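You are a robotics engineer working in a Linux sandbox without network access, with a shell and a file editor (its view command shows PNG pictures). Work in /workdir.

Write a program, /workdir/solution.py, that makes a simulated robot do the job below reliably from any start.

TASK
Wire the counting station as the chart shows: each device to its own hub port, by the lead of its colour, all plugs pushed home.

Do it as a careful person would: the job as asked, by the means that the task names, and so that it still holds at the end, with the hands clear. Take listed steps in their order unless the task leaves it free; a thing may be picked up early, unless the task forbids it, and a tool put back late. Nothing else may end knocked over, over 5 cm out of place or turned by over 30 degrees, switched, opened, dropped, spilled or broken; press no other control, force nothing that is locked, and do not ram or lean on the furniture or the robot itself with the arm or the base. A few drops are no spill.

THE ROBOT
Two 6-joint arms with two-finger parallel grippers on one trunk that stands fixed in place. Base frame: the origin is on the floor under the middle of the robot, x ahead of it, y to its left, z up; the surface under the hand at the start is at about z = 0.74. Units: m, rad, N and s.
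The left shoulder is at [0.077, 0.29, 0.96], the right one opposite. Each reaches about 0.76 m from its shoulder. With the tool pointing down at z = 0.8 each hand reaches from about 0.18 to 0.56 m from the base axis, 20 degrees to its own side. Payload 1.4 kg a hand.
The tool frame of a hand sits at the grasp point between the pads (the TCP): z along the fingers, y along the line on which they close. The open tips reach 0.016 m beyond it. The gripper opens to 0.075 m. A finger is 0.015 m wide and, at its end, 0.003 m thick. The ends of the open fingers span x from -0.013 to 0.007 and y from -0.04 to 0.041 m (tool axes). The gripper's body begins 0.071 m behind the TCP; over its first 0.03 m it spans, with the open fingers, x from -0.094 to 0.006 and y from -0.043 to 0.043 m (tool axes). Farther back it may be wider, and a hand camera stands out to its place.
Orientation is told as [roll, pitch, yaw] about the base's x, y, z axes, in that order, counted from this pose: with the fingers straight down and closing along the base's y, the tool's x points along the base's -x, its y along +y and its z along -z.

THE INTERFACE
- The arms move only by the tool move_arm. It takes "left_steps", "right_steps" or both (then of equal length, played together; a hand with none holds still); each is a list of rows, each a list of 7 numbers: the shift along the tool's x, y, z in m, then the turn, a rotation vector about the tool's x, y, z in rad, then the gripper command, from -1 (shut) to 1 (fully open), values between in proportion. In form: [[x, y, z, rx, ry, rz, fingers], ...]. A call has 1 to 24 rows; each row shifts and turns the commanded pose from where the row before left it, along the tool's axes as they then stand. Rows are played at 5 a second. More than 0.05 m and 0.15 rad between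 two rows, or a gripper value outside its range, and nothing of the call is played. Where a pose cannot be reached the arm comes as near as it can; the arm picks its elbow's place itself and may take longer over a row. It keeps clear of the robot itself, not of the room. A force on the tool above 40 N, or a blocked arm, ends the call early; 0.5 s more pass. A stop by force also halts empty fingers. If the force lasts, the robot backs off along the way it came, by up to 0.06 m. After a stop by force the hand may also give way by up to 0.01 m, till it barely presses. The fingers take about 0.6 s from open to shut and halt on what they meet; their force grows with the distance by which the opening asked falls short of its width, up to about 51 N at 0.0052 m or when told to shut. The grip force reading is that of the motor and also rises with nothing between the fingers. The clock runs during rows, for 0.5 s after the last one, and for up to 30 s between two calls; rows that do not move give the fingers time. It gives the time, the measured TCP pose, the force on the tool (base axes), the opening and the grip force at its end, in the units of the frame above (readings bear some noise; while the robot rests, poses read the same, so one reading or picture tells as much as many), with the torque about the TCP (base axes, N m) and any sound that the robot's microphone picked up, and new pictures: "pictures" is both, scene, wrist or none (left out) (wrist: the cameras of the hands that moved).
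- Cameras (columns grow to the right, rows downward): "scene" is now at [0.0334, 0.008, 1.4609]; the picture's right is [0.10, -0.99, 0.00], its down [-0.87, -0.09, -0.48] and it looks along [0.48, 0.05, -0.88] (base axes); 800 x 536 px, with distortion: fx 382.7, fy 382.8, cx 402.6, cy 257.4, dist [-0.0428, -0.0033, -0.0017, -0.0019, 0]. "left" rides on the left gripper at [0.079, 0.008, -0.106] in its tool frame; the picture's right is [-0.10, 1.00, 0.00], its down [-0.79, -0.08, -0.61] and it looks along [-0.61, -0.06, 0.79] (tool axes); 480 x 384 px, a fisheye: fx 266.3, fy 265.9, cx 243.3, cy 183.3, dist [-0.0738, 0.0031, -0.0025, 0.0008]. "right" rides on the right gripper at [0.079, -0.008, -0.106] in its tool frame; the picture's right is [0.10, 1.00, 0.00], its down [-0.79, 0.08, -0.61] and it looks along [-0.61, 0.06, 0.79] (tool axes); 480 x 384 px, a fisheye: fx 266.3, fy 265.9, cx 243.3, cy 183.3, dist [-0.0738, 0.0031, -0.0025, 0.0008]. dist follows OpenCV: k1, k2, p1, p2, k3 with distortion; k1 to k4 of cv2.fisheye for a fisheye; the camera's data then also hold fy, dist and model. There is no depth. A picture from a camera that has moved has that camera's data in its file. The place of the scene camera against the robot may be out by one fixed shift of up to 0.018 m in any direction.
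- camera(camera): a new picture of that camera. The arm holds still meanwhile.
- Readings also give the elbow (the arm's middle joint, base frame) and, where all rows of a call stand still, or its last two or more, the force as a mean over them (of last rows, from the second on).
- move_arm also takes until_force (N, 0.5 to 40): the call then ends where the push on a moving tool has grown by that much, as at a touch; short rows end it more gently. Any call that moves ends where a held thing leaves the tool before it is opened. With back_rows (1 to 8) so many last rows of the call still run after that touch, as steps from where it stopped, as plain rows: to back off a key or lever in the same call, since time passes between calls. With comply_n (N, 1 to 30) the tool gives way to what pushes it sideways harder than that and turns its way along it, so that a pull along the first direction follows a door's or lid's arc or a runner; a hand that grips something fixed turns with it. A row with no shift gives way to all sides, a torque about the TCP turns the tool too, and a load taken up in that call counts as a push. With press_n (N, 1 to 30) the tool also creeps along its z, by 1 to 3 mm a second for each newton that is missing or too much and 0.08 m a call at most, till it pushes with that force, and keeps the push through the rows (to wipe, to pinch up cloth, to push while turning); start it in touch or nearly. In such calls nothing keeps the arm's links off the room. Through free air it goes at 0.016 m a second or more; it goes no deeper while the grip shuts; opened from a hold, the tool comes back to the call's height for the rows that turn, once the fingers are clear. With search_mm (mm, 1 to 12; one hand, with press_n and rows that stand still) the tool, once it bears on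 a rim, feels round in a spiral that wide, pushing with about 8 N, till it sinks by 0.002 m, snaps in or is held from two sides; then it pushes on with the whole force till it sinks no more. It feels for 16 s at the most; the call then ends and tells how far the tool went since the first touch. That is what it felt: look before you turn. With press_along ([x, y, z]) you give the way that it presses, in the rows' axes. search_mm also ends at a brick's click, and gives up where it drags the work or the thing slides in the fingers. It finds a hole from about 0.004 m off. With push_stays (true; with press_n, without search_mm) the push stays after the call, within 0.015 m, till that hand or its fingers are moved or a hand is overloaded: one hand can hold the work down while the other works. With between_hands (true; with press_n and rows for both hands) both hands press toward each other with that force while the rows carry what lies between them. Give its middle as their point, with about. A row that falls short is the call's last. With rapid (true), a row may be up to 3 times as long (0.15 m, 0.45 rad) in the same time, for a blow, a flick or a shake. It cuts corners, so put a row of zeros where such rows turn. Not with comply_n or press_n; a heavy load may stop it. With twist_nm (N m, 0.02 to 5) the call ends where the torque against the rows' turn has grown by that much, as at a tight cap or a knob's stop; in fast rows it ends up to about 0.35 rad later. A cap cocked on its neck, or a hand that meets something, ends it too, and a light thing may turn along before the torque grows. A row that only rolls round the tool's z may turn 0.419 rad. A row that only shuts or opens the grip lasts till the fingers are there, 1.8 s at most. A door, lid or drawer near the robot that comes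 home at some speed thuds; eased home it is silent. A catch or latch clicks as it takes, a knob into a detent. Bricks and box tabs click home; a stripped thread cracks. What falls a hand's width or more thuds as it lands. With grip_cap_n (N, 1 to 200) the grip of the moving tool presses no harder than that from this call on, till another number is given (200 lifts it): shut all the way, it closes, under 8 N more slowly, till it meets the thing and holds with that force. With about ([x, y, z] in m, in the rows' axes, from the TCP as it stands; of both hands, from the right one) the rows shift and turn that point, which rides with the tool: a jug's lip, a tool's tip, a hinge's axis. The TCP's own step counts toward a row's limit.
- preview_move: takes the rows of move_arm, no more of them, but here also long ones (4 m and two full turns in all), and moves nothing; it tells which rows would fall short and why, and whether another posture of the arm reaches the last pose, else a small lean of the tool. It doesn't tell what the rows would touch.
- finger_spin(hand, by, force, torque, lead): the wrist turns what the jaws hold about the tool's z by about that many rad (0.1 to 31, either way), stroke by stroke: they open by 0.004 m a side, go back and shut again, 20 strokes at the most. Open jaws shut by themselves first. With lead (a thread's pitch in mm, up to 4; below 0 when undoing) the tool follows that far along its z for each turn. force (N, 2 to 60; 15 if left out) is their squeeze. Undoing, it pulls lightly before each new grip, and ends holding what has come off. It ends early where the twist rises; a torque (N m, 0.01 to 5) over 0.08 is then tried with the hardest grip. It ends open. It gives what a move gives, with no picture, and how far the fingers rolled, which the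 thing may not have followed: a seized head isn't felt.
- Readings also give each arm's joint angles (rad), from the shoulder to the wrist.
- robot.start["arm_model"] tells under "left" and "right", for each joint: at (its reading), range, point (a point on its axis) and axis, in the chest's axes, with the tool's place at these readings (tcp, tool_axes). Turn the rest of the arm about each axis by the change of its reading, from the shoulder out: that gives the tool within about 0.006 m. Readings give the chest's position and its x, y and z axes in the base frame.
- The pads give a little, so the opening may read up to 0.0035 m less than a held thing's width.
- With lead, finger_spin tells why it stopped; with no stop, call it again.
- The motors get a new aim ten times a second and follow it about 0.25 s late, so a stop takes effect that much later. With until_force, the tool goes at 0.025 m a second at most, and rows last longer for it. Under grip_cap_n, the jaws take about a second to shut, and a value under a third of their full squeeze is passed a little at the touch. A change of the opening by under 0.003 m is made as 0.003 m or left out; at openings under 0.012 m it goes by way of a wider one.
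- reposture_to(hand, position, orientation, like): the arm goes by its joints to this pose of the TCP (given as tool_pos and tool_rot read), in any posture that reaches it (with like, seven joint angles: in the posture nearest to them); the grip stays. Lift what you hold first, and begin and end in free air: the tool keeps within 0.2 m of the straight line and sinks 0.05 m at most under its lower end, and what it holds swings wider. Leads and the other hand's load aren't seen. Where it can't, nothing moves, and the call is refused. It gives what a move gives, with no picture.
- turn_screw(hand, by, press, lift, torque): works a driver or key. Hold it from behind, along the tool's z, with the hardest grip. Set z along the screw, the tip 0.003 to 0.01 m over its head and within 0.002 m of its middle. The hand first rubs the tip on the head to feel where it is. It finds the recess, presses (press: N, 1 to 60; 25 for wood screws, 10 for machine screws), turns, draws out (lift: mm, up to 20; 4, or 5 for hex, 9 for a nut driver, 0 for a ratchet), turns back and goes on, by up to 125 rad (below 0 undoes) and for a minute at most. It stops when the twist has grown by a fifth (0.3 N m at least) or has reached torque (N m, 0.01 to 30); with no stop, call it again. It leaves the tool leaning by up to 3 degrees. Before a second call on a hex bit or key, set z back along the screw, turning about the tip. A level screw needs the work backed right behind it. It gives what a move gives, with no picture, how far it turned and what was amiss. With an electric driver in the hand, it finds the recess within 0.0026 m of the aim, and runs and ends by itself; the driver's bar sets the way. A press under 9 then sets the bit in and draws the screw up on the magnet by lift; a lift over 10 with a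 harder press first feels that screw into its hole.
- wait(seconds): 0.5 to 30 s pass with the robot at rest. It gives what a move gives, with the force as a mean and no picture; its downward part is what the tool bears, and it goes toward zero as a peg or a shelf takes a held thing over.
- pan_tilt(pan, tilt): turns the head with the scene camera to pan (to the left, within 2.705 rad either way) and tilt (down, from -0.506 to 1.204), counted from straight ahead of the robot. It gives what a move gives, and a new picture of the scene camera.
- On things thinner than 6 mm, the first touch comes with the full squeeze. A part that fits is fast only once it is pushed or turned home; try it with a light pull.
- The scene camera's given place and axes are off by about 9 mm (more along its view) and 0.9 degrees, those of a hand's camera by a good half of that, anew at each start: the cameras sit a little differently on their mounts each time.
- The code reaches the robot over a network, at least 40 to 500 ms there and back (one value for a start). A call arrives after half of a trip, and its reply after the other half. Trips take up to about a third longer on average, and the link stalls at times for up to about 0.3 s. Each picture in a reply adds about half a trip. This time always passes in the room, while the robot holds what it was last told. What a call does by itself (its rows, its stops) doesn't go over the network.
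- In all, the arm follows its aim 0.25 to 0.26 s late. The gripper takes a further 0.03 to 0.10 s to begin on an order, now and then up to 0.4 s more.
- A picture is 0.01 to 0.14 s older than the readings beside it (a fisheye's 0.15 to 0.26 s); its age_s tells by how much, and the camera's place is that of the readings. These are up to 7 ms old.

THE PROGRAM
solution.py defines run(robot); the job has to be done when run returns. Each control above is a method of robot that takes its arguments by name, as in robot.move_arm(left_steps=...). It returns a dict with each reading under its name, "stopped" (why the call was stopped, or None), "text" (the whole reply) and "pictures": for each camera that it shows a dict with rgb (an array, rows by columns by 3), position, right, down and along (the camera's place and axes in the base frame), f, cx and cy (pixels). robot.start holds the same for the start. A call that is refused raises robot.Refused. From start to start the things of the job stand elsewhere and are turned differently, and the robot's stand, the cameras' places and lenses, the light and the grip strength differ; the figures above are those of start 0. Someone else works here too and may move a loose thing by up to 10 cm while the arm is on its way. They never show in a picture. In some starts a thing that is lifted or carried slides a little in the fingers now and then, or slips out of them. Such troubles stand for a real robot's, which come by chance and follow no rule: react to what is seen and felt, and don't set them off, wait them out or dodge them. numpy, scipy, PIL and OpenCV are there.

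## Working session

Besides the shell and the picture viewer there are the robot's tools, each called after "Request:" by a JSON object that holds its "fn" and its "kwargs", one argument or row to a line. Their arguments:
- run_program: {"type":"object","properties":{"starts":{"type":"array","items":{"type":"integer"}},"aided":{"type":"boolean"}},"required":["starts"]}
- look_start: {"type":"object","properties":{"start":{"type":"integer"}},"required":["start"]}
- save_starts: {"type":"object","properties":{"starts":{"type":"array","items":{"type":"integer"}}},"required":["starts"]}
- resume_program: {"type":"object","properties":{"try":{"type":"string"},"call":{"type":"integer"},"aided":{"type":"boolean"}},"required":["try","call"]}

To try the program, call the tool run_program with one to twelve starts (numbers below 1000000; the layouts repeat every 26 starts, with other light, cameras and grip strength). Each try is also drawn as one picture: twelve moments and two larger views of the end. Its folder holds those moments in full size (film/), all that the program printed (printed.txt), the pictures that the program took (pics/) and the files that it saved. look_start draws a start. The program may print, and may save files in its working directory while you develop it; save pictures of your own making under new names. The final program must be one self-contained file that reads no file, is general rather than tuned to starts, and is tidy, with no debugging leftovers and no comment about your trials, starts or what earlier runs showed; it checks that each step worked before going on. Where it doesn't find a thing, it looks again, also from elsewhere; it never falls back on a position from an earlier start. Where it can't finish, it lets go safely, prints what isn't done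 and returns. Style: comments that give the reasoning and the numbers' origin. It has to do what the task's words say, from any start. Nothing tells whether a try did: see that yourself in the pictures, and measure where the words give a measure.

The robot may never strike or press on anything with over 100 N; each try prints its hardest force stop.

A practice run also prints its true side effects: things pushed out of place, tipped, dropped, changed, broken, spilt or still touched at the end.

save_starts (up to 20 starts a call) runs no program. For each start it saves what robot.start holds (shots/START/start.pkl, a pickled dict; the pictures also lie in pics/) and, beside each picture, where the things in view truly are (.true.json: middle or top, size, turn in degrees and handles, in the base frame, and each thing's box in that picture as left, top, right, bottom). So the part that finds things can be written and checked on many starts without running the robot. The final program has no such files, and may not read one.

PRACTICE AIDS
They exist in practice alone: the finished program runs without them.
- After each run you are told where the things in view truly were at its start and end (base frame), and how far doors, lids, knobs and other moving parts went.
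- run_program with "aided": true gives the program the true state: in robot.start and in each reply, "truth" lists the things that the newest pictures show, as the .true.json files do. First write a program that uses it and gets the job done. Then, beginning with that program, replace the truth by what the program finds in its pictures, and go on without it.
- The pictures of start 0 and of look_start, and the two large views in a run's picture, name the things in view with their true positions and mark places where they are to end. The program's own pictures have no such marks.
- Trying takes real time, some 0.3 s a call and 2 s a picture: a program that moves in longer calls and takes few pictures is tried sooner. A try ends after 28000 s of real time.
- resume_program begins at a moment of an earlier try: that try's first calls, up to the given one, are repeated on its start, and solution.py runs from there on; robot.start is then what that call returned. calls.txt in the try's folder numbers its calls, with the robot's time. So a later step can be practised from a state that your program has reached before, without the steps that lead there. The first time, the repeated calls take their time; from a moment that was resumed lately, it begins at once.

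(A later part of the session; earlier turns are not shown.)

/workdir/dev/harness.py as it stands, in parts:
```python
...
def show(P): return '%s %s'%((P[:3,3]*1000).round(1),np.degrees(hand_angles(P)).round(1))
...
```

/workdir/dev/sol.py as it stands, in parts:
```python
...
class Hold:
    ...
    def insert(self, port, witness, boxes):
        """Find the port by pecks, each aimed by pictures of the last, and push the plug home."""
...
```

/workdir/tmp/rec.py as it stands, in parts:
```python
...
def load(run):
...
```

Request:
{"fn": "run_program", "kwargs": {
  "starts": [0,1,2,4,5,6]
}}

```text
start 0: the program ran to its end; ended at 2095 s after 1025 calls; force stops 2, the hardest at 118 N; side effects: none; picture: runs/023_start0/film.png
truly, at the start (base frame, m): green lead middle [0.471, 0.413, 0.744]; green flat plug middle [0.395, 0.313, 0.745], turned 71.0 degrees; green barrel plug middle [0.41, 0.359, 0.745], turned 71.0 degrees; blue lead middle [0.368, -0.11, 0.742]; blue flat plug middle [0.345, -0.018, 0.745], turned 0.0 degrees; blue jack plug middle [0.393, -0.015, 0.745], turned 0.0 degrees; red lead middle [0.401, 0.227, 0.742]; red flat plug middle [0.394, 0.135, 0.745], turned 160.0 degrees; red square plug middle [0.348, 0.15, 0.746], turned 160.0 degrees; yellow lead middle [0.468, -0.372, 0.742]; yellow flat plug middle [0.335, -0.363, 0.745], turned 76.0 degrees; yellow slim plug middle [0.348, -0.317, 0.744], turned 76.0 degrees; wiring chart middle [0.698, 0.005, 0.873], turned -100.0 degrees
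truly, at the end (base frame, m): green lead middle [0.419, 0.163, 0.769]; green flat plug middle [0.446, 0.032, 0.776], turned -90.0 degrees; green barrel plug middle [0.446, 0.325, 0.776], turned -90.0 degrees; blue lead middle [0.368, 0.125, 0.771]; blue flat plug middle [0.446, 0.077, 0.775], turned -91.0 degrees; blue jack plug middle [0.448, 0.19, 0.776], turned -90.0 degrees; red lead middle [0.278, 0.109, 0.733]; red flat plug middle [0.235, 0.122, 0.631], turned -30.0 degrees; red square plug middle [0.331, 0.047, 0.747], turned 39.0 degrees; yellow lead middle [0.398, 0.143, 0.768]; yellow flat plug middle [0.347, 0.068, 0.745], turned -95.0 degrees; yellow slim plug middle [0.286, 0.102, 0.744], turned -74.0 degrees; blank block middle [0.378, -0.591, 0.75], turned -13.0 degrees; letter f block middle [0.376, -0.649, 0.752], turned -78.0 degrees; figure five block middle [0.436, -0.591, 0.752], turned -84.0 degrees; letter r block middle [0.439, -0.644, 0.752], turned -76.0 degrees
flat(-108,  58,-174) s401 f0.69 m0.96 yellow slim^90( -48, 129,-159) s154 f0.58 m0.70
 957  1938   detour right pitch -0.6 rev True lean 0 -> [ -76.5 -292.1   14.7] [-51.3 -23.2 126. ]
 958  1949   hover yellow slim^-72( -50, 129,-159) s0 f0.00 m0.64 tilt 3 off [-1.5  0.4  1.6] marks 225
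yellow slim plug: the plug is not between the fingers
 971  1969 SURVEY home [1, 2, 3]
 971  1969   sees radi yellow flat(-113,  59, 172) s385 f0.68 m0.89 None
 972  1974   sees fish None None
 973  1977   sees fish None None
 974  1980   sees fish yellow flat(-113,  59, 174) s728 f0.87 m0.96 None
 977  1988   sees fish yellow flat(-113,  58, 175) s362 f0.64 m0.96 None
 978  1992   sees fish None None
 979  1996   sees fish None None
yellow slim plug: the plug is not in sight
 982  1999 SURVEY home [1, 2, 3]
 982  1999   sees radi yellow flat(-114,  58, 175) s389 f0.69 m0.90 None
 983  2003   sees fish None None
 984  2005   sees fish None None
 985  2009   sees fish yellow flat(-113,  59, 173) s746 f0.89 m0.97 None
 988  2017   sees fish None None
 989  2021   sees fish None None
 990  2024   sees fish None None
yellow slim plug: the plug is not in sight
 993  2027 SURVEY home [1, 2, 3]
 993  2027   sees radi green barrel(-156, 265,  52) s277 f0.71 m0.89
 994  2031   hover green barrel(-157, 264,  51) s0 f0.00 m0.95 tilt -1 off [-1.1 -0.9  0.1] marks 96
 998  2037   took left pitch -0.75 green barrel(-157, 264,  51) s0 f0.00 m0.90 w 9.9 held [-10.4   0.   26.3] [180.  -43.4 180. ] end in plug [-18.3   0.   -3.1]
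1003  2046     tip barrel [-15.5  -0.2  -0.1] rpy [0.1 5.  0. ] m0.75 end [-19.4  -3.2] p-48.5 F [-1. -1.  0.] marks 92
1005  2049     tip barrel [-3.9  2.7  2. ] rpy [ 0.5 -1.   0.3] m0.74 end [-19.4  -3.4] p-47.6 F [1. 0. 1.] marks 88
1007  2054     tip barrel [ 2.5 -0.  -0.4] rpy [ 0.2 -1.   0.4] m0.80 end [-18.8  -3.4] p-46.8 F [-8. -0.  1.] marks 82
1009  2058     tip barrel [4.3 0.  0.4] rpy [ 0.4 -1.7  0.4] m0.67 end [-18.6  -3.7] p-45.6 F [-4.  0.  1.] marks 81
1010  2064    ! move_arm None snap []
1016  2076   inspect 0 x -1.0 m0.95 marks 185
1017  2078   inspect 0 x -0.5 m0.94 marks 212
1017  2078   inspect 1 x -1.0 m0.96 marks 212
1018  2081   inspect 2 x -0.5 m0.87 marks 326
1018  2081   inspect 3 x -0.1 m0.91 marks 326
1021  2089   inspect 4 none marks 342
1021  2089   inspect 5 none marks 342
1022  2091   inspect 6 none marks 254
1022  2091   inspect 7 none marks 254
1025  2095 SURVEY home [0, 1, 2, 3]
1025  2095 END home [0, 1, 2, 3] cpu 181 MB 200

start 1: the program crashed; ended at 674 s after 346 calls; force stops 0; side effects: none; picture: runs/023_start1/film.png
truly, at the start (base frame, m): green lead middle [0.523, 0.374, 0.742]; green flat plug middle [0.384, 0.393, 0.745], turned 72.0 degrees; green barrel plug middle [0.399, 0.439, 0.745], turned 72.0 degrees; blue lead middle [0.329, -0.183, 0.742]; blue flat plug middle [0.299, -0.093, 0.745], turned 4.0 degrees; blue jack plug middle [0.346, -0.087, 0.745], turned 4.0 degrees; red lead middle [0.375, 0.154, 0.742]; red flat plug middle [0.342, 0.068, 0.745], turned 144.0 degrees; red square plug middle [0.302, 0.094, 0.746], turned 144.0 degrees; yellow lead middle [0.5, -0.469, 0.742]; yellow flat plug middle [0.37, -0.5, 0.745], turned 93.0 degrees; yellow slim plug middle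 [0.369, -0.452, 0.744], turned 93.0 degrees
truly, at the end (base frame, m): green lead middle [0.327, 0.119, 0.75]; green flat plug middle [0.427, -0.043, 0.745], turned -75.0 degrees; green barrel plug middle [0.445, 0.275, 0.775], turned 178.0 degrees; blue lead middle [0.371, 0.084, 0.76]; blue flat plug middle [0.446, 0.026, 0.776], turned -90.0 degrees; blue jack plug middle [0.448, 0.14, 0.776], turned -89.0 degrees; red lead middle [0.306, -0.088, 0.734]; red flat plug middle [0.446, -0.106, 0.775], turned -90.0 degrees; red square plug middle [0.24, -0.089, 0.615], turned 160.0 degrees; yellow lead middle [0.384, -0.211, 0.756]; yellow flat plug middle [0.444, -0.066, 0.776], turned 104.0 degrees; yellow slim plug middle [0.445, -0.33, 0.776], turned 90.0 degrees; blank block middle [0.378, -0.641, 0.75], turned -13.0 degrees; figure five block middle [0.436, -0.641, 0.752], turned -84.0 degrees; letter f block middle [0.376, -0.699, 0.752], turned -78.0 degrees; letter r block middle [0.439, -0.694, 0.752], turned -76.0 degrees
28     tip barrel [-16.9   1.3   1. ] rpy [-0.2  1.5  0.6] m0.81 end [-17.8  -3.3] p-45.3 F [-0.  0. -0.] marks 97
 326   630     tip barrel [-3.7 -1.8  0.9] rpy [-0.2  0.2 -0.2] m0.77 end [-18.4  -3.2] p-45.5 F [-0.  0. -0.] marks 91
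 328   634     tip barrel [ 2.6  0.4 -0.5] rpy [-0.  -0.3 -0.1] m0.78 end [-17.8  -3.3] p-45.2 F [-5.  0. -1.] marks 87
 330   638     tip barrel [ 4.3  0.6 -1.7] rpy [-0.4  1.1 -0.1] m0.70 end [-17.5  -2.7] p-46.7 F [-0. -0. -4.] marks 87
 331   643    ! move_arm None snap []
 337   654   inspect 0 x -2.2 m0.95 marks 187
 338   656   inspect 0 x -2.6 m0.92 marks 155
 339   658   inspect 0 x -1.8 m0.97 marks 208
 340   660   inspect 0 x -1.2 m0.92 marks 216
 340   660   inspect 1 x -1.1 m0.95 marks 216
 341   662   inspect 2 x -0.1 m0.88 marks 304
 341   662   inspect 3 none marks 304
 344   670   inspect 4 none marks 333
 344   670   inspect 5 x -0.2 m0.90 marks 333
 346   674 END home [0, 1, 2, 5, 7] cpu 36 MB 199
Traceback (most recent call last):
  File "solution.py", line 6, in run
    job.work()
    ~~~~~~~~^^
  File "/workdir/dev/sol.py", line 1527, in work
    self.inspect_all()
    ~~~~~~~~~~~~~~~~^^
  File "/workdir/dev/sol.py", line 1280, in inspect_all
    self.inspect(port, port + 1)
    ~~~~~~~~~~~~^^^^^^^^^^^^^^^^
  File "/workdir/dev/sol.py", line 1268, in inspect
    view, hidden = self.look_down(x, middle + y)
                   ~~~~~~~~~~~~~~^^^^^^^^^^^^^^^
  File "/workdir/dev/sol.py", line 1251, in look_down
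    view = arm.look(arm.travel(pose(hand_axes(0, 0, 0), [x, y, SAFE_Z]), picture=True))
                    ~~~~~~~~~~^^^^^^^^^^^^^^^^^^^^^^^^^^^^^^^^^^^^^^^^^^^^^^^^^^^^^^^^
  File "/workdir/dev/sol.py", line 638, in travel
    return self.move(self.highest(self.pose, height), self.highest(goal, height), goal, **options)
           ~~~~~~~~~^^^^^^^^^^^^^^^^^^^^^^^^^^^^^^^^^^^^^^^^^^^^^^^^^^^^^^^^^^^^^^^^^^^^^^^^^^^^^^
  File "/workdir/dev/sol.py", line 629, in move
    way = np.linspace(joints, self.joints_for(goal, joints), count + 1)
                              ~~~~~~~~~~~~~~~^^^^^^^^^^^^^^
  File "/workdir/dev/sol.py", line 611, in joints_for
    raise Trouble(f"the {self.side} hand cannot reach {goal[:3, 3].round(3)}")
sol.Trouble: the left hand cannot reach [-0.05   0.016  0.15 ]

start 2: the program crashed; ended at 733 s after 338 calls; force stops 0; side effects: none; picture: runs/023_start2/film.png
truly, at the start (base frame, m): green lead middle [0.492, 0.402, 0.742]; green flat plug middle [0.383, 0.317, 0.745], turned 80.0 degrees; green barrel plug middle [0.391, 0.364, 0.745], turned 80.0 degrees; blue lead middle [0.373, -0.084, 0.742]; blue flat plug middle [0.307, -0.016, 0.745], turned 29.0 degrees; blue jack plug middle [0.348, 0.01, 0.745], turned 29.0 degrees; red lead middle [0.379, 0.167, 0.742]; red flat plug middle [0.349, 0.081, 0.745], turned 145.0 degrees; red square plug middle [0.308, 0.107, 0.746], turned 145.0 degrees; yellow lead middle [0.463, -0.378, 0.742]; yellow flat plug middle [0.354, -0.44, 0.745], turned 123.0 degrees; yellow slim plug middle [0.329, -0.399, 0.744], turned 123.0 degrees; wiring chart middle [0.71, 0.078, 0.873], turned -107.0 degrees
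truly, at the end (base frame, m): green lead middle [0.284, 0.085, 0.677]; green flat plug middle [0.446, 0.032, 0.775], turned -90.0 degrees; green barrel plug middle [0.252, 0.102, 0.474], turned 139.0 degrees; blue lead middle [0.37, 0.134, 0.761]; blue flat plug middle [0.446, 0.076, 0.775], turned -91.0 degrees; blue jack plug middle [0.448, 0.19, 0.776], turned -90.0 degrees; red lead middle [0.382, 0.166, 0.742]; red flat plug middle [0.336, 0.093, 0.745], turned 133.0 degrees; red square plug middle [0.312, 0.105, 0.746], turned 144.0 degrees; yellow lead middle [0.335, -0.139, 0.756]; yellow flat plug middle [0.446, -0.012, 0.776], turned -90.0 degrees; yellow slim plug middle [0.445, -0.28, 0.776], turned -90.0 degrees; blank block middle [0.378, -0.591, 0.75], turned -13.0 degrees; letter f block middle [0.376, -0.649, 0.752], turned -78.0 degrees; figure five block middle [0.436, -0.591, 0.752], turned -84.0 degrees; figure seven block middle [0.374, -0.707, 0.752], turned -87.0 degrees

 304   647   sees fish None
 305   651   sees fish None
 308   659   sees fish None
 309   662   sees fish None
 310   665   sees fish None
green barrel plug: the plug is not in sight
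 313   668 SURVEY home [1, 2, 3, 7]
 313   668   sees radi None
 314   672   sees fish None
 315   674   sees fish None
 316   678   sees fish None
 319   686   sees fish None
 320   689   sees fish None
 321   692   sees fish None
green barrel plug: the plug is not in sight
 324   696 SURVEY home [1, 2, 3, 7]
 324   696   sees radi None
 325   699   sees fish None
 326   702   sees fish None
 327   705   sees fish None
 330   714   sees fish None
 331   717   sees fish None
 332   719   sees fish None
green barrel plug: the plug is not in sight
 335   726   inspect 0 none marks 215
 335   726   inspect 1 x -0.6 m0.95 marks 215
 336   728   inspect 2 x -0.8 m0.90 marks 328
 336   728   inspect 3 x -0.6 m0.82 marks 328
 338   733 END home [1, 2, 3, 7] cpu 54 MB 201
Traceback (most recent call last):
  File "solution.py", line 6, in run
    job.work()
    ~~~~~~~~^^
  File "/workdir/dev/sol.py", line 1527, in work
    self.inspect_all()
    ~~~~~~~~~~~~~~~~^^
  File "/workdir/dev/sol.py", line 1280, in inspect_all
    self.inspect(port, port + 1)
    ~~~~~~~~~~~~^^^^^^^^^^^^^^^^
  File "/workdir/dev/sol.py", line 1268, in inspect
    view, hidden = self.look_down(x, middle + y)
                   ~~~~~~~~~~~~~~^^^^^^^^^^^^^^^
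  File "/workdir/dev/sol.py", line 1251, in look_down
    view = arm.look(arm.travel(pose(hand_axes(0, 0, 0), [x, y, SAFE_Z]), picture=True))
                    ~~~~~~~~~~^^^^^^^^^^^^^^^^^^^^^^^^^^^^^^^^^^^^^^^^^^^^^^^^^^^^^^^^
  File "/workdir/dev/sol.py", line 638, in travel
    return self.move(self.highest(self.pose, height), self.highest(goal, height), goal, **options)
           ~~~~~~~~~^^^^^^^^^^^^^^^^^^^^^^^^^^^^^^^^^^^^^^^^^^^^^^^^^^^^^^^^^^^^^^^^^^^^^^^^^^^^^^
  File "/workdir/dev/sol.py", line 629, in move
    way = np.linspace(joints, self.joints_for(goal, joints), count + 1)
                              ~~~~~~~~~~~~~~~^^^^^^^^^^^^^^
  File "/workdir/dev/sol.py", line 611, in joints_for
    raise Trouble(f"the {self.side} hand cannot reach {goal[:3, 3].round(3)}")
sol.Trouble: the right hand cannot reach [-0.04  -0.044  0.15 ]

start 4: the program ran to its end; ended at 1590 s after 875 calls; force stops 0; side effects: none; picture: runs/023_start4/film.png
truly, at the start (base frame, m): green lead middle [0.548, 0.398, 0.742]; green flat plug middle [0.405, 0.407, 0.745], turned 59.0 degrees; green barrel plug middle [0.429, 0.449, 0.745], turned 59.0 degrees; blue lead middle [0.424, -0.251, 0.742]; blue flat plug middle [0.376, -0.169, 0.745], turned 16.0 degrees; blue jack plug middle [0.421, -0.153, 0.745], turned 16.0 degrees; red lead middle [0.318, 0.162, 0.742]; red flat plug middle [0.349, 0.075, 0.745], turned -176.0 degrees; red square plug middle [0.301, 0.069, 0.746], turned -176.0 degrees; yellow lead middle [0.445, -0.327, 0.745]; yellow flat plug middle [0.374, -0.299, 0.745], turned 128.0 degrees; yellow slim plug middle [0.346, -0.261, 0.744], turned 128.0 degrees
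truly, at the end (base frame, m): green lead middle [0.311, 0.023, 0.019]; blue lead middle [0.37, 0.133, 0.76]; blue flat plug middle [0.446, 0.076, 0.776], turned -90.0 degrees; blue jack plug middle [0.448, 0.19, 0.776], turned -90.0 degrees; red lead middle [0.361, -0.103, 0.758]; red flat plug middle [0.446, -0.056, 0.775], turned -90.0 degrees; red square plug middle [0.448, -0.155, 0.776], turned -91.0 degrees; yellow lead middle [0.331, -0.112, 0.753]; yellow flat plug middle [0.446, -0.012, 0.776], turned -90.0 degrees; yellow slim plug middle [0.285, -0.23, 0.744], turned -107.0 degrees; blank block middle [0.378, -0.591, 0.75], turned -13.0 degrees; letter f block middle [0.376, -0.649, 0.752], turned -78.0 degrees; figure five block middle [0.436, -0.591, 0.752], turned -84.0 degrees; letter r block middle [0.439, -0.644, 0.752], turned -76.0 degrees; figure seven block middle [0.374, -0.707, 0.752], turned -87.0 degrees; letter e block middle [0.501, -0.591, 0.752], turned -84.0 degrees
.   17.] [0.  0.  6.3]
 760  1362   hover yellow slim^-9(-174,-240, -17) s0 f0.00 m0.96 tilt -1 off [-0.3  1.4  1. ] marks 138
yellow slim plug: the fingers do not come down beside the plug
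 777  1385 SURVEY home [1, 2, 4, 5, 6]
 777  1385   sees radi None None
 778  1389   sees fish None None
 781  1396   sees fish None None
 784  1403   sees fish None None
 787  1408   sees fish None None
 790  1414   sees fish None None
 793  1420   sees fish None None
green flat plug: the plug is not in sight
 796  1422 SURVEY home [1, 2, 4, 5, 6]
 796  1422   sees radi None None
 797  1426   sees fish None None
 800  1434   sees fish None None
 803  1440   sees fish None None
 806  1446   sees fish None None
 809  1452   sees fish None None
 812  1457   sees fish None None
green flat plug: the plug is not in sight
 815  1460 SURVEY home [1, 2, 4, 5, 6]
 815  1460   sees radi None None
 816  1464   sees fish None None
 819  1471   sees fish None None
 822  1478   sees fish None None
 825  1484   sees fish None None
 828  1490   sees fish None None
 831  1495   sees fish None None
green flat plug: the plug is not in sight
 834  1498 SURVEY home [1, 2, 4, 5, 6]
 834  1498   sees radi None None
 835  1501   sees fish None None
 836  1503   sees fish None None
 837  1507   sees fish None None
 840  1514   sees fish None None
 841  1516   sees fish None None
 842  1519   sees fish None None
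green barrel plug: the plug is not in sight
 845  1522 SURVEY home [1, 2, 4, 5, 6]
 845  1522   sees radi None None
 846  1525   sees fish None None
 847  1527   sees fish None None
 848  1531   sees fish None None
 851  1538   sees fish None None
 852  1540   sees fish None None
 853  1543   sees fish None None
green barrel plug: the plug is not in sight
 856  1546 SURVEY home [1, 2, 4, 5, 6]
 856  1546   sees radi None None
 857  1549   sees fish None None
 858  1551   sees fish None None
 859  1555   sees fish None None
 862  1562   sees fish None None
 863  1565   sees fish None None
 864  1567   sees fish None None
green barrel plug: the plug is not in sight
 867  1573   inspect 0 none marks 234
 867  1573   inspect 1 x -0.6 m0.98 marks 234
 868  1576   inspect 2 x -0.0 m0.96 marks 317
 868  1576   inspect 3 none marks 317
 871  1584   inspect 4 x 0.0 m0.95 marks 327
 871  1584   inspect 5 x -0.4 m0.97 marks 327
 872  1586   inspect 6 x 0.0 m0.96 marks 229
 872  1586   inspect 7 none marks 229
 875  1590 SURVEY home [1, 2, 4, 5, 6]
 875  1590 END home [1, 2, 4, 5, 6] cpu 110 MB 202

start 5: the program ran to its end; ended at 951 s after 481 calls; force stops 0; side effects: none; picture: runs/023_start5/film.png
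truly, at the start (base frame, m): green lead middle [0.59, 0.441, 0.742]; green flat plug middle [0.457, 0.399, 0.745], turned 98.0 degrees; green barrel plug middle [0.45, 0.447, 0.745], turned 98.0 degrees; blue lead middle [0.348, -0.149, 0.742]; blue flat plug middle [0.296, -0.069, 0.745], turned 19.0 degrees; blue jack plug middle [0.341, -0.051, 0.745], turned 19.0 degrees; red lead middle [0.395, 0.203, 0.742]; red flat plug middle [0.374, 0.114, 0.745], turned 151.0 degrees; red square plug middle [0.331, 0.135, 0.746], turned 151.0 degrees; yellow lead middle [0.43, -0.342, 0.742]; yellow flat plug middle [0.309, -0.336, 0.745], turned 97.0 degrees; yellow slim plug middle [0.305, -0.288, 0.744], turned 97.0 degrees; wiring chart middle [0.723, 0.114, 0.873], turned -98.0 degrees
truly, at the end (base frame, m): green lead middle [0.332, 0.406, 0.748]; green flat plug middle [0.444, 0.36, 0.745], turned -150.0 degrees; green barrel plug middle [0.446, 0.325, 0.775], turned -90.0 degrees; blue lead middle [0.306, 0.182, 0.731]; blue flat plug middle [0.255, 0.179, 0.603], turned 3.0 degrees; blue jack plug middle [0.448, 0.19, 0.776], turned 50.0 degrees; red lead middle [0.26, 0.027, 0.692]; red flat plug middle [0.369, 0.016, 0.75], turned 176.0 degrees; red square plug middle [0.253, 0.027, 0.55], turned 180.0 degrees; yellow lead middle [0.381, -0.142, 0.755]; yellow flat plug middle [0.446, -0.012, 0.775], turned -90.0 degrees; yellow slim plug middle [0.445, -0.28, 0.776], turned -90.0 degrees; blank block middle [0.378, -0.591, 0.75], turned -13.0 degrees; letter f block middle [0.376, -0.649, 0.752], turned -78.0 degrees; figure five block middle [0.436, -0.591, 0.752], turned -84.0 degrees; letter r block middle [0.439, -0.644, 0.752], turned -76.0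 degrees
 inspect 7 x 0.3 m0.98 marks 261
 461   914 SURVEY home [0, 1, 4, 7]
 461   914   sees radi blue flat^-90(-236, 142,-146) s252 f0.76 m0.59
blue flat plug: no grasp reaches the plug
 462   914 SURVEY home [0, 1, 4, 7]
 462   914   sees radi blue flat^-90(-236, 143,-147) s257 f0.81 m0.51
blue flat plug: no grasp reaches the plug
 463   914 SURVEY home [0, 1, 4, 7]
 463   914   sees radi blue flat^-90(-236, 142,-146) s276 f0.85 m0.55
blue flat plug: no grasp reaches the plug
 464   914 SURVEY home [0, 1, 4, 7]
 464   914   sees radi red flat^-90(-219,  17,  -0) s287 f0.90 m0.45 red square^-90(-245,  14,-166) s336 f0.84 m0.71
red flat plug: no grasp reaches the plug
 465   914 SURVEY home [0, 1, 4, 7]
 465   914   sees radi red flat^90(-230,  17, 180) s283 f0.91 m0.50 red square^-90(-246,  13,-165) s343 f0.86 m0.71
red flat plug: no grasp reaches the plug
 466   914 SURVEY home [0, 1, 4, 7]
 466   914   sees radi red flat^90(-229,  17, 180) s283 f0.91 m0.51 red square^-90(-245,  14,-166) s342 f0.85 m0.72
red flat plug: no grasp reaches the plug
 467   914 SURVEY home [0, 1, 4, 7]
 467   914   sees radi red flat^90(-230,  17, 180) s288 f0.91 m0.53 red square^-90(-245,  13,-165) s343 f0.85 m0.72
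red square plug: no grasp reaches the plug
 468   914 SURVEY home [0, 1, 4, 7]
 468   914   sees radi red flat^90(-230,  17, 180) s287 f0.92 m0.50 red square^-90(-248,  13,-164) s351 f0.87 m0.73
red square plug: no grasp reaches the plug
 469   914 SURVEY home [0, 1, 4, 7]
 469   914   sees radi red flat^-90(-219,  17,   0) s282 f0.90 m0.42 red square^-90(-246,  13,-165) s342 f0.85 m0.71
red square plug: no grasp reaches the plug
 470   914 SURVEY home [0, 1, 4, 7]
 470   914   sees radi green flat( -17, 352, -56) s468 f0.75 m0.82
green flat plug: no grasp reaches the plug
 471   914 SURVEY home [0, 1, 4, 7]
 471   914   sees radi green flat( -17, 351, -58) s477 f0.75 m0.85
green flat plug: no grasp reaches the plug
 472   914 SURVEY home [0, 1, 4, 7]
 472   914   sees radi green flat( -17, 352, -57) s477 f0.76 m0.81
green flat plug: no grasp reaches the plug
 473   934   inspect 0 x -1.8 m0.86 marks 252
 473   934   inspect 1 x -0.8 m0.95 marks 252
 474   937   inspect 2 none marks 331
 474   937   inspect 3 none marks 331
 477   945   inspect 4 x -0.5 m0.90 marks 345
 477   945   inspect 5 none marks 345
 478   948   inspect 6 none marks 261
 478   948   inspect 7 x 0.2 m0.97 marks 261
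 481   951 SURVEY home [0, 1, 4, 7]
 481   951 END home [0, 1, 4, 7] cpu 101 MB 200

start 6: the program crashed; ended at 697 s after 308 calls; force stops 0; side effects: none; picture: runs/023_start6/film.png
truly, at the start (base frame, m): green lead middle [0.46, 0.335, 0.742]; green flat plug middle [0.329, 0.284, 0.745], turned 68.0 degrees; green barrel plug middle [0.347, 0.329, 0.745], turned 68.0 degrees; blue lead middle [0.374, -0.195, 0.742]; blue flat plug middle [0.379, -0.1, 0.745], turned -18.0 degrees; blue jack plug middle [0.426, -0.112, 0.745], turned -18.0 degrees; red lead middle [0.385, 0.132, 0.742]; red flat plug middle [0.388, 0.04, 0.745], turned 167.0 degrees; red square plug middle [0.341, 0.049, 0.746], turned 167.0 degrees; yellow lead middle [0.516, -0.432, 0.742]; yellow flat plug middle [0.409, -0.393, 0.745], turned 82.0 degrees; yellow slim plug middle [0.417, -0.346, 0.744], turned 82.0 degrees
truly, at the end (base frame, m): green lead middle [0.384, 0.116, 0.753]; green flat plug middle [0.446, -0.018, 0.776], turned -90.0 degrees; green barrel plug middle [0.445, 0.275, 0.775], turned -90.0 degrees; blue lead middle [0.422, 0.109, 0.79]; blue flat plug middle [0.446, 0.026, 0.776], turned -91.0 degrees; blue jack plug middle [0.448, 0.14, 0.776], turned -90.0 degrees; red lead middle [0.306, -0.097, 0.732]; red flat plug middle [0.446, -0.106, 0.775], turned -90.0 degrees; red square plug middle [0.241, -0.104, 0.612], turned 165.0 degrees; yellow lead middle [0.358, -0.137, 0.753]; yellow flat plug middle [0.446, -0.062, 0.776], turned -90.0 degrees; yellow slim plug middle [0.237, -0.104, 0.707], turned 130.0 degrees; blank block middle [0.378, -0.641, 0.75], turned -13.0 degrees; wiring chart middle [0.739, 0.056,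 0.873], turned -79.0 degrees; figure five block middle [0.436, -0.641, 0.752], turned -84.0 degrees; letter f block middle [0.376, -0.699, 0.752], turned -78.0 degrees

 287   646   took left pitch -0.75 green barrel( -32, 321,   7) s0 f0.00 m0.79 w 9.8 held [-10.1   0.   24.3] [180.  -45.9 180. ] end in plug [-16.4   0.   -5.1]
 292   656     tip barrel [-14.8   0.7  -0.4] rpy [ 0.1 -1.2  0.1] m0.84 end [-19.5  -3.7] p-44.7 F [-0. -1.  0.] marks 82
 294   659     tip barrel [-4.7 -1.5  1.1] rpy [ 0.1 -0.4  0.1] m0.78 end [-20.4  -3.8] p-44.5 F [-0.  0.  1.] marks 78
 296   665     tip barrel [ 2.4  0.5 -1. ] rpy [ 0.   1.  -0.2] m0.75 end [-19.6  -3.6] p-45.4 F [-6. -0. -0.] marks 72
 298   669     tip barrel [ 3.   0.7 -0.9] rpy [-0.3  0.2 -0.3] m0.68 end [-19.4  -3.7] p-45.5 F [ 1. -0. -4.] marks 71
 299   676    ! move_arm None snap []
 305   690   inspect 0 x -3.2 m0.93 marks 185
 306   692   inspect 0 x -3.1 m0.92 marks 139
 307   694   inspect 0 x -1.6 m0.96 marks 215
 308   696   inspect 0 x -1.6 m0.97 marks 213
 308   696   inspect 1 x -0.5 m0.94 marks 213
 308   696 END home [0, 1, 4, 5] cpu 46 MB 198
Traceback (most recent call last):
  File "solution.py", line 6, in run
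    job.work()
    ~~~~~~~~^^
  File "/workdir/dev/sol.py", line 1527, in work
    self.inspect_all()
    ~~~~~~~~~~~~~~~~^^
  File "/workdir/dev/sol.py", line 1280, in inspect_all
    self.inspect(port, port + 1)
    ~~~~~~~~~~~~^^^^^^^^^^^^^^^^
  File "/workdir/dev/sol.py", line 1268, in inspect
    view, hidden = self.look_down(x, middle + y)
                   ~~~~~~~~~~~~~~^^^^^^^^^^^^^^^
  File "/workdir/dev/sol.py", line 1251, in look_down
    view = arm.look(arm.travel(pose(hand_axes(0, 0, 0), [x, y, SAFE_Z]), picture=True))
                    ~~~~~~~~~~^^^^^^^^^^^^^^^^^^^^^^^^^^^^^^^^^^^^^^^^^^^^^^^^^^^^^^^^
  File "/workdir/dev/sol.py", line 638, in travel
    return self.move(self.highest(self.pose, height), self.highest(goal, height), goal, **options)
           ~~~~~~~~~^^^^^^^^^^^^^^^^^^^^^^^^^^^^^^^^^^^^^^^^^^^^^^^^^^^^^^^^^^^^^^^^^^^^^^^^^^^^^^
  File "/workdir/dev/sol.py", line 629, in move
    way = np.linspace(joints, self.joints_for(goal, joints), count + 1)
                              ~~~~~~~~~~~~~~~^^^^^^^^^^^^^^
  File "/workdir/dev/sol.py", line 611, in joints_for
    raise Trouble(f"the {self.side} hand cannot reach {goal[:3, 3].round(3)}")
sol.Trouble: the left hand cannot reach [-0.04   0.044  0.15 ]
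```

```bash
cd /workdir; cat > tmp/tops.py <<'EOF'
import sys,glob,cv2,numpy as np
d=sys.argv[1];a=int(sys.argv[2]) if len(sys.argv)>2 else 0;b=int(sys.argv[3]) if len(sys.argv)>3 else a+15
F=sorted(glob.glob('/workdir/runs/%s/top_*.jpg'%d),key=lambda f:int(f.split('_')[-1][:-4]))
T=[];last=None
for f in F:
    im=cv2.imread(f);g=cv2.GaussianBlur(im[25:],(0,0),1.5).astype(int)
    if last is None or (np.abs(g-last).max(2)>35).sum()>25: T.append(cv2.resize(im[:,:740],None,fx=0.66,fy=0.66,interpolation=cv2.INTER_AREA))
    last=g
print(len(T),'distinct');T=T[a:b]
while len(T)%3: T.append(T[0]*0)
cv2.imwrite('/workdir/tmp/%s.png'%(sys.argv[4] if len(sys.argv)>4 else 'a'),np.vstack([np.hstack(T[i:i+3]) for i in range(0,len(T),3)]))
EOF
cat > tmp/brief.py <<'EOF'
import sys,re
d=sys.argv[1];lo=int(sys.argv[2]) if len(sys.argv)>2 else 0;hi=int(sys.argv[3]) if len(sys.argv)>3 else 9999
c=0;out=[];tips=0;last=None
for l in open('/workdir/runs/%s/printed.txt'%d):
    m=re.match(r' *(\d+) +\d+ +(.*)',l)
    if m: c=int(m[1]);t=m[2]
    else: t=l.rstrip()
    if not lo<=c<=hi: continue
    if t.startswith('tip'): tips+=1;continue
    if t.startswith('took'): t=re.sub(r' s0 f0.00| held.*','',t).replace('pitch ','')
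    elif t.startswith('detour'): t=re.sub(r'\s+',' ',t).replace('pitch ','').replace('rev False ','').replace('lean 0 ','');t=re.sub(r'(\d)\.\d*([ \]])',r'\1\2',t[t.index('->'):]) if 0 else t
    elif t.startswith('!'): t=t.replace('move_arm ','').replace('None ','').replace('[]','')[:110]+(' after %d looks'%tips if tips else '');tips=0
    elif m and not t.startswith('END'): continue
    elif t.startswith(' ') or t.startswith('Trace'): continue
    if t!=last: print(c,t)
    last=t
EOF
python3 tmp/tops.py 023_start0 0 18; python3 tmp/brief.py 023_start0 0 520
```

```text
37 distinct
21 detour right -0.6 -> [-76.2 12.3 17. ] [ -0. -34.4 51. ]
26 took right -0.6 blue jack( -68, -27,  90) m0.88 w 8.8
39 took left -0.6 blue flat(-116,  30,  59) m0.94 w 15.8
51 ! snap  after 4 looks
60 detour right -0.6 rev True -> [-68.2 129.4 17.1] [ -0. -34.4 107.3]
65 took right -0.6 red flat( -67, 125,-110) m0.62 w 15.8
79 took left -0.7 red flat( -70, 139, -78) m0.97 w 15.8
93 ! snap  after 5 looks
105 detour right -0.6 -> [-95.6 19.2 16.2] [ 51.3 -23.2 1.4]
114 took right -0.6 red square^88(-132,  19,  99) m0.57 w 11.0
123 detour right -0.6 -> [-81.2 115.5 16.1] [-51.3 -23.2 83. ]
128 took right -0.6 red square^-89(-108,  48,  76) m0.95 w 11.2
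136 detour left -0.6 -> [-80.3 -21.3 16.1] [ 51.3 -23.2 -29.4]
147 ! pop 
147 red square plug: the fingers do not come down beside the plug
166 detour right -0.6 -> [ -81.9 -133.2 16.1] [ 51.3 -23.2 -69.7]
171 took right -0.6 red square^-89( -76,  78,  73) m0.82 w 11.2
180 detour left -0.6 -> [ -95.2 -139.1 16.1] [-51.3 -23.2 -3.3]
181 red square plug: no grasp reaches the plug
184 detour left -0.6 -> [ -95.2 -139.1 16.1] [-51.3 -23.2 -3.3]
185 red square plug: no grasp reaches the plug
196 blue jack plug: the plug is not in sight
221 detour right 0 rev True -> [-109.5 -154. 17.1] [ 0. 0. -82.1]
230 took right 0 yellow flat(-126,-373, 166) m0.94 w 16.1
243 took right -0.7 yellow flat(-108,-151,  99) m0.95 w 15.8
255 ! snap  after 4 looks
264 detour right 0 rev True -> [-131.9 -296.5 16.9] [ -0. 0. 118.8]
265 yellow slim plug: the fingers do not come down beside the plug
283 detour right -0.3 rev True -> [-129.5 -300.8 17.7] [ -0. -17.2 118.7]
285 ! ["right hand out of reach, approached as far as the arm can: row 3 (row 3: the arm would meet the robot's bo
285 yellow slim plug: the right arm stopped (out of reach)
290 detour right 0 rev True -> [-131.9 -296.5 16.9] [ -0. 0. 118.8]
291 yellow slim plug: the fingers do not come down beside the plug
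309 detour left -0.6 rev True -> [-133.5 25.3 17. ] [ -0. -34.4 53.3]
314 took left -0.6 green flat( -65, 305, 161) m0.76 w 16.1
322 detour left 0 rev True -> [-71.6 176.4 17. ] [ -0. 0. -114.4]
327 took left 0 green flat(-126,  33,-159) m0.94 w 16.3
341 took right -0.7 green flat( -94, 166,  93) m0.96 w 15.8
353 ! snap  after 4 looks
364 detour right -0.6 -> [-119.9 165.5 17. ] [ -0. -34.4 -2.7]
370 took right -0.6 green barrel(-192, 238,  79) m0.85 w 9.9
378 detour right -0.6 -> [-99.9 89.2 17. ] [ -0. -34.4 4.8]
383 took right -0.6 green barrel(-201, 152,  97) m0.96 w 9.9
391 detour right -0.6 -> [-78.4 129.8 17. ] [ -0. -34.4 31.9]
396 took right -0.6 green barrel(-124,  61, 107) m0.94 w 9.9
404 detour right -0.6 -> [-98.9 70.7 17. ] [ -0. -34.4 25.8]
409 took right -0.6 green barrel(-138,  87,  89) m0.91 w 9.9
417 detour left 0 rev True -> [-71.7 281.4 17. ] [ 0. 0. -115.]
422 took left 0 green barrel(-110,  55, 111) m0.93 w 9.9
431 ! ["left hand out of reach, approached as far as the arm can: row 10 (row 10: the arm would meet the robot's b
431 green barrel plug: the left arm stopped (out of reach)
432 ! ["left hand out of reach, approached as far as the arm can: row 5 (row 5: the arm would meet the robot's bod
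436 ! ["left hand out of reach, approached as far as the arm can: row 10 (row 10: the arm would meet the robot's b
436 green barrel plug: the left arm stopped (out of reach)
445 blue flat plug: no grasp reaches the plug
448 detour left -0.3 -> [-124.7 -112.8 16.6] [-47.1 -11.9 -57.6]
449 detour right -0.6 -> [ -76.4 -207.2 17.5] [-27.1 -31.3 -9.3]
455 took right -0.6 red square^-68( -61,-123, -62) m0.88 w 11.2
468 took right -0.7 red square( -94,-196, -59) m0.82 w 14.3
486 ! snap  after 7 looks
496 detour right -0.6 lean -0.25 -> [-79.9 116. 19.3] [-17.2 -33.2 53.7]
500 blue jack plug: the plug is not where it was seen
513 blue jack plug: the plug is not between the fingers
```

View /workdir/tmp/a.png

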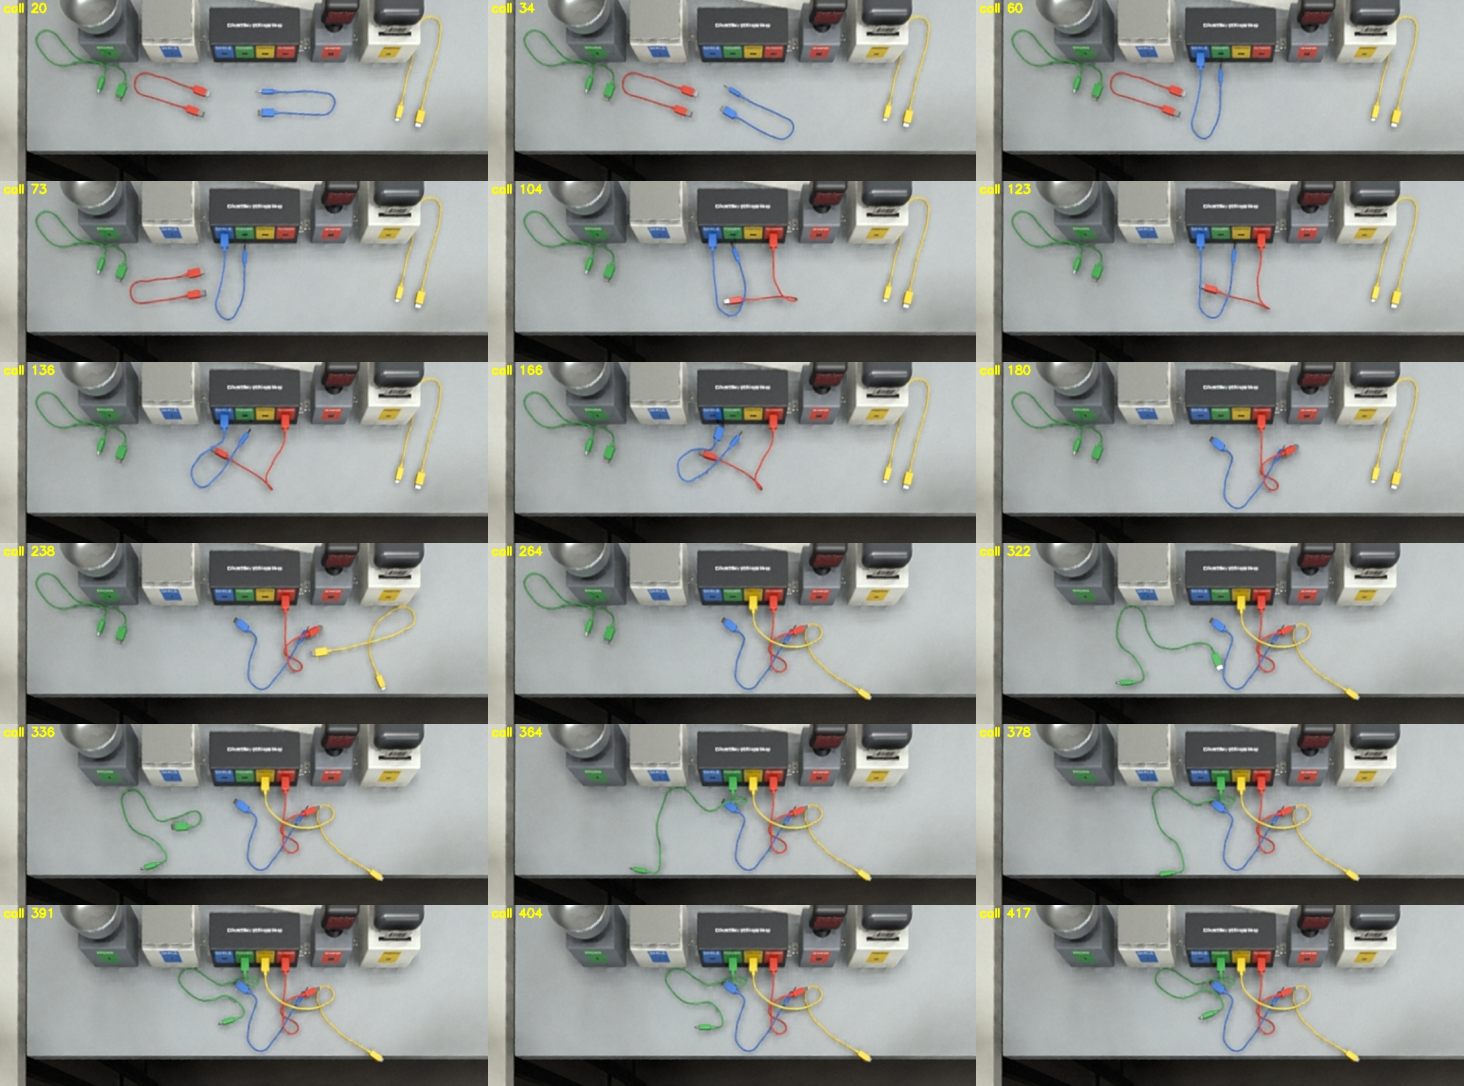

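```bash
cd /workdir; python3 tmp/tops.py 023_start1 0 15 a; python3 tmp/tops.py 023_start6 0 15 b; python3 tmp/brief.py 023_start1 0 150 | cut -c1-110;echo; python3 tmp/brief.py 023_start6 0 130| cut -c1-110; grep -n "force" runs/023_start0/printed.txt | cut -c1-200
```

```text
11 distinct
11 distinct
21 detour right -0.6 -> [-95.2 -18.4 17. ] [ -0. -34.4 58.2]
26 took right -0.6 blue jack(-115, -48,  95) m0.91 w 8.9
39 took right -0.7 blue flat(-175, -16,  91) m0.77 w 15.9
51 ! snap  after 4 looks
67 took left -0.7 red flat(-119, 109,-126) m0.93 w 15.9
80 ! snap  after 4 looks
91 red square plug: no grasp reaches the plug
99 took left -0.7 blue jack( -50,  -7, -21) m0.84 w 8.9
113 ! snap  after 5 looks
123 detour right -0.3 rev True -> [-130.5 15.8 17.8] [ 0. -17.2 -58.7]
128 took right -0.3 yellow flat( -91,-461,-177) m0.95 w 15.9
142 took right -0.7 yellow flat(-126,  14, 111) m0.94 w 15.9

22 detour right -0.6 -> [-77.9 -0.9 17. ] [ -0. -34.4 36.9]
27 took right -0.6 blue jack( -36, -76,  72) m0.81 w 8.8
40 took left -0.7 blue flat( -67, -30, -10) m0.89 w 15.8
56 ! snap  after 6 looks
56 blue flat plug: the left hand cannot reach [-0.04   0.066  0.15 ]
64 blue flat plug: no grasp reaches the plug
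75 took left -0.7 red flat( -73,  82,-102) m0.92 w 15.8
91 ! snap  after 6 looks
102 red square plug: no grasp reaches the plug
110 took left -0.6 blue jack(-117, -27,-126) m0.93 w 9.1
125 ! stopped in row 24 (left hand): the arm was blocked; the commanded pose is now the measured one snap  aft
422: 919  1852    ! move_arm stopped in row 3 (left hand): the force on the tool passed its limit at 118 N (the readings are from after the stop); the commanded pose is now the measured one None []
423:red square plug: the left arm stopped (stopped in row 3 (left hand): the force on the tool passed its limit at 118 N (the readings are from after the stop); the commanded pose is now the measured 
424: 920  1854    ! move_arm stopped in row 2 (left hand): the force on the tool passed its limit at 40 N (the readings are from after the stop); the commanded pose is now the measured one None []
```

View /workdir/tmp/a.png

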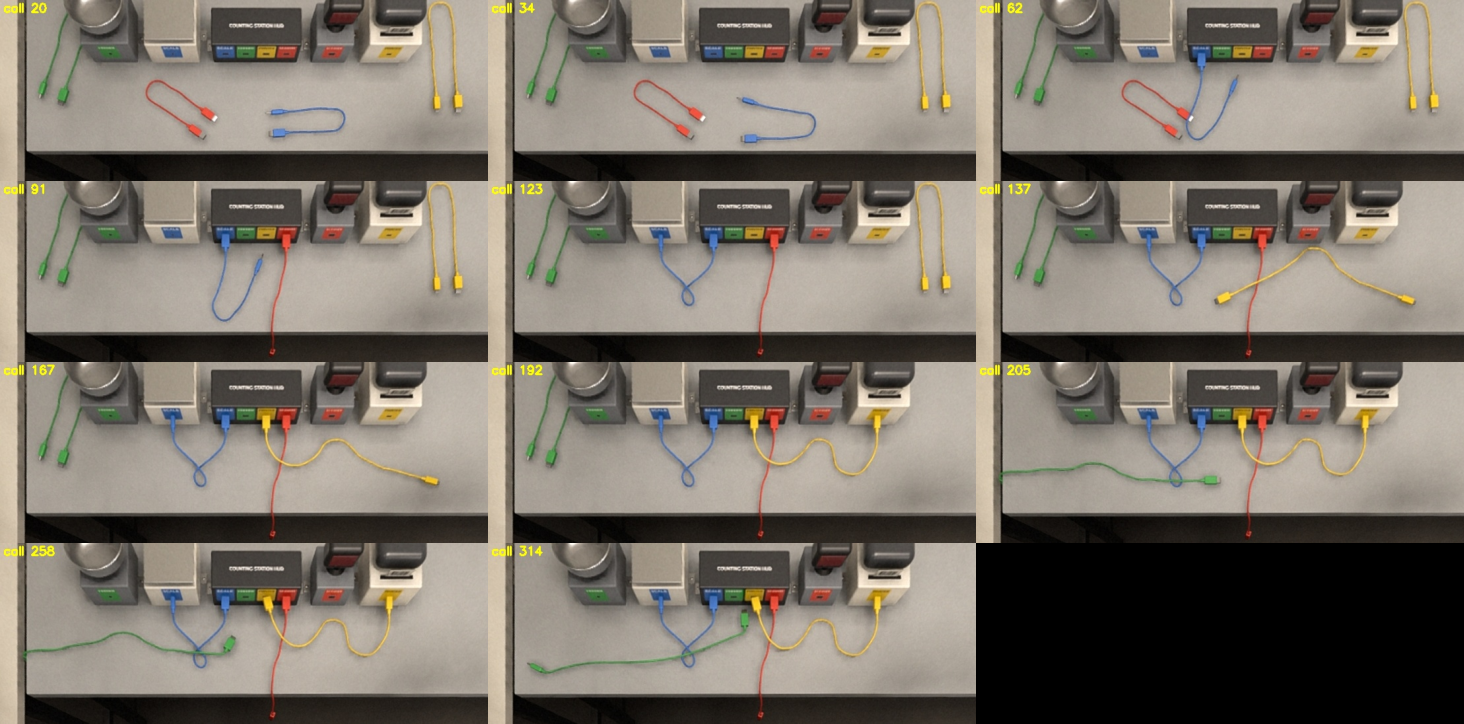

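View /workdir/tmp/b.png

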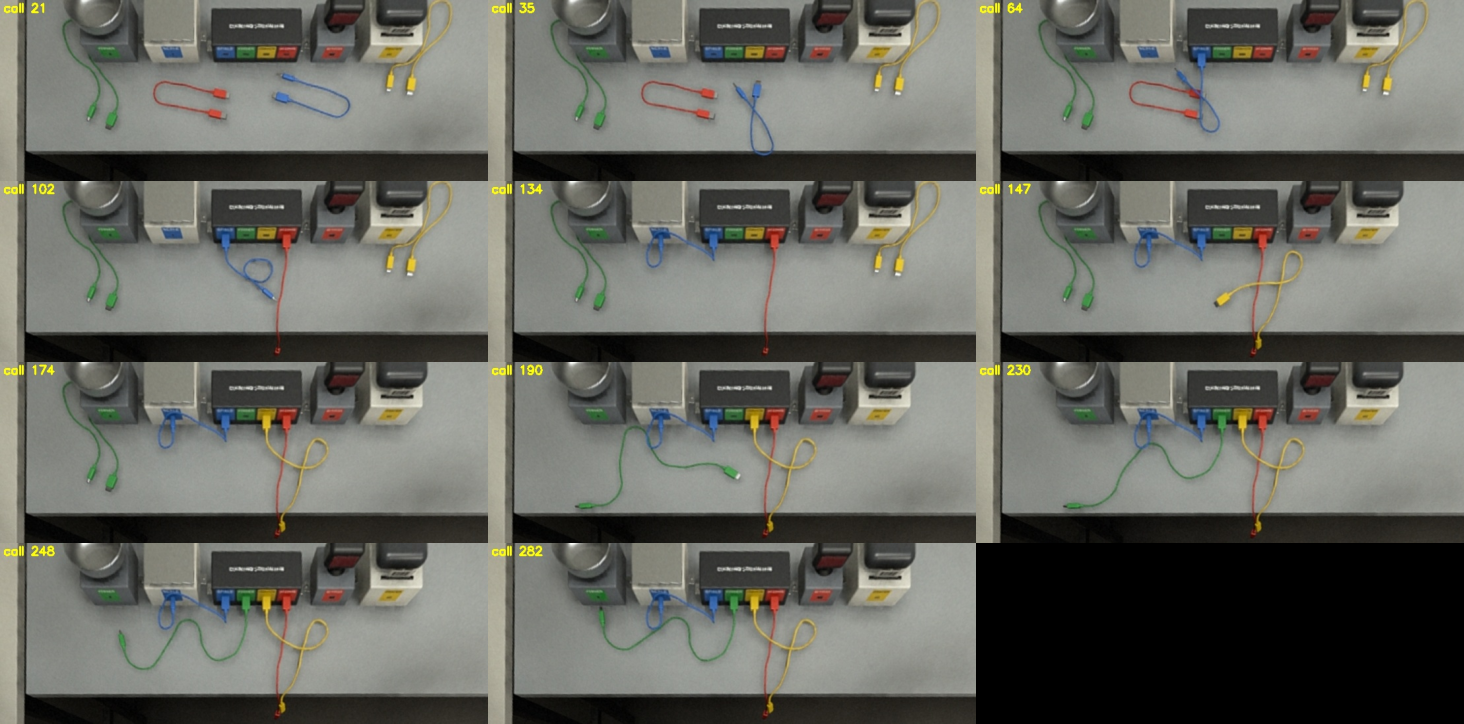

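```bash
cd /workdir; sed -n 415,424p runs/023_start0/printed.txt | cut -c1-170; python3 - <<'EOF'
import sys,pickle;sys.path.insert(0,'dev')
from harness import *
R=pickle.load(open('runs/023_start0/rec.pkl','rb'))
for r in R:
    if 910<r['call']<921: print(r['call'],r['side'],show(r['tool']),r['marks'],r['joints'].round(2))
for s in (0,1,2,4,5,6): print(s,[l.strip() for l in open('runs/023_start%d/printed.txt'%s) if 'station' in l][0])
EOF
sed -n 913,921p runs/023_start0/calls.txt
```

```text
 893  1808   hover red square^-78( -88, -38, -63) s0 f0.00 m0.92 tilt 3 off [-0.1 -0.3  1.5] marks 190
 897  1814   took left pitch -0.6 red square^-84( -83, -38, -61) s0 f0.00 m0.88 w 11.0 held [-9.6  0.  23.8] [  84.5  -34.1 -180. ] end in plug [-16.5   1.8   0.2]
 905  1827 SURVEY home [1, 2, 3, 4, 5]
 905  1827   sees radi red square( -79, -34, -54) s347 f0.71 m0.55
 906  1832   hover red square^-68( -84, -35, -55) s0 f0.00 m0.73 tilt 7 off [-4.5 -0.4  4.5] marks 194
 906  1832   detour left pitch -0.6 rev False lean 0 -> [-96.1 -37.6  20. ] [-28.5 -31.  -19.3]
 907  1837   hover red square^-67( -84, -35, -55) s0 f0.00 m0.83 tilt 9 off [ 0.4 -0.6 -0.7] marks 210
 919  1852    ! move_arm stopped in row 3 (left hand): the force on the tool passed its limit at 118 N (the readings are from after the stop); the commanded pose is now t
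red square plug: the left arm stopped (stopped in row 3 (left hand): the force on the tool passed its limit at 118 N (the readings are from after the stop); the commanded
 920  1854    ! move_arm stopped in row 2 (left hand): the force on the tool passed its limit at 40 N (the readings are from after the stop); the commanded pose is now th
914 left [-90.9 -34.7  25.8] [ 26.2 -29.3 -68.1] 210 [ 0.96  0.65  2.01 -0.16  1.88 -0.25]
918 left [-90.2 -31.8  21.2] [ 23.5 -23.3 -65. ] 169 [ 0.95  0.7   1.88  0.05  1.87 -0.21]
0 19    40 station [469.1  14.  740. ] [0.  0.  1.1]
1 19    39 station [451.7 -41.6 740. ] [ 0.   0.  -1.1]
2 19    44 station [470.2  -6.  740. ] [0.  0.  1.1]
4 20    39 station [453.2  36.1 740. ] [0.  0.  1.1]
5 19    40 station [441.4   4.6 740. ] [0. 0. 0.]
6 20    48 station [440.2 -49.2 740. ] [0. 0. 0.]
913 1844.1 s move_arm
914 1845.5 s move_arm
915 1846.9 s move_arm
916 1847.9 s move_arm
917 1848.8 s move_arm
918 1850.2 s move_arm
919 1852.1 s move_arm
920 1853.6 s move_arm
921 1854.8 s move_arm
```

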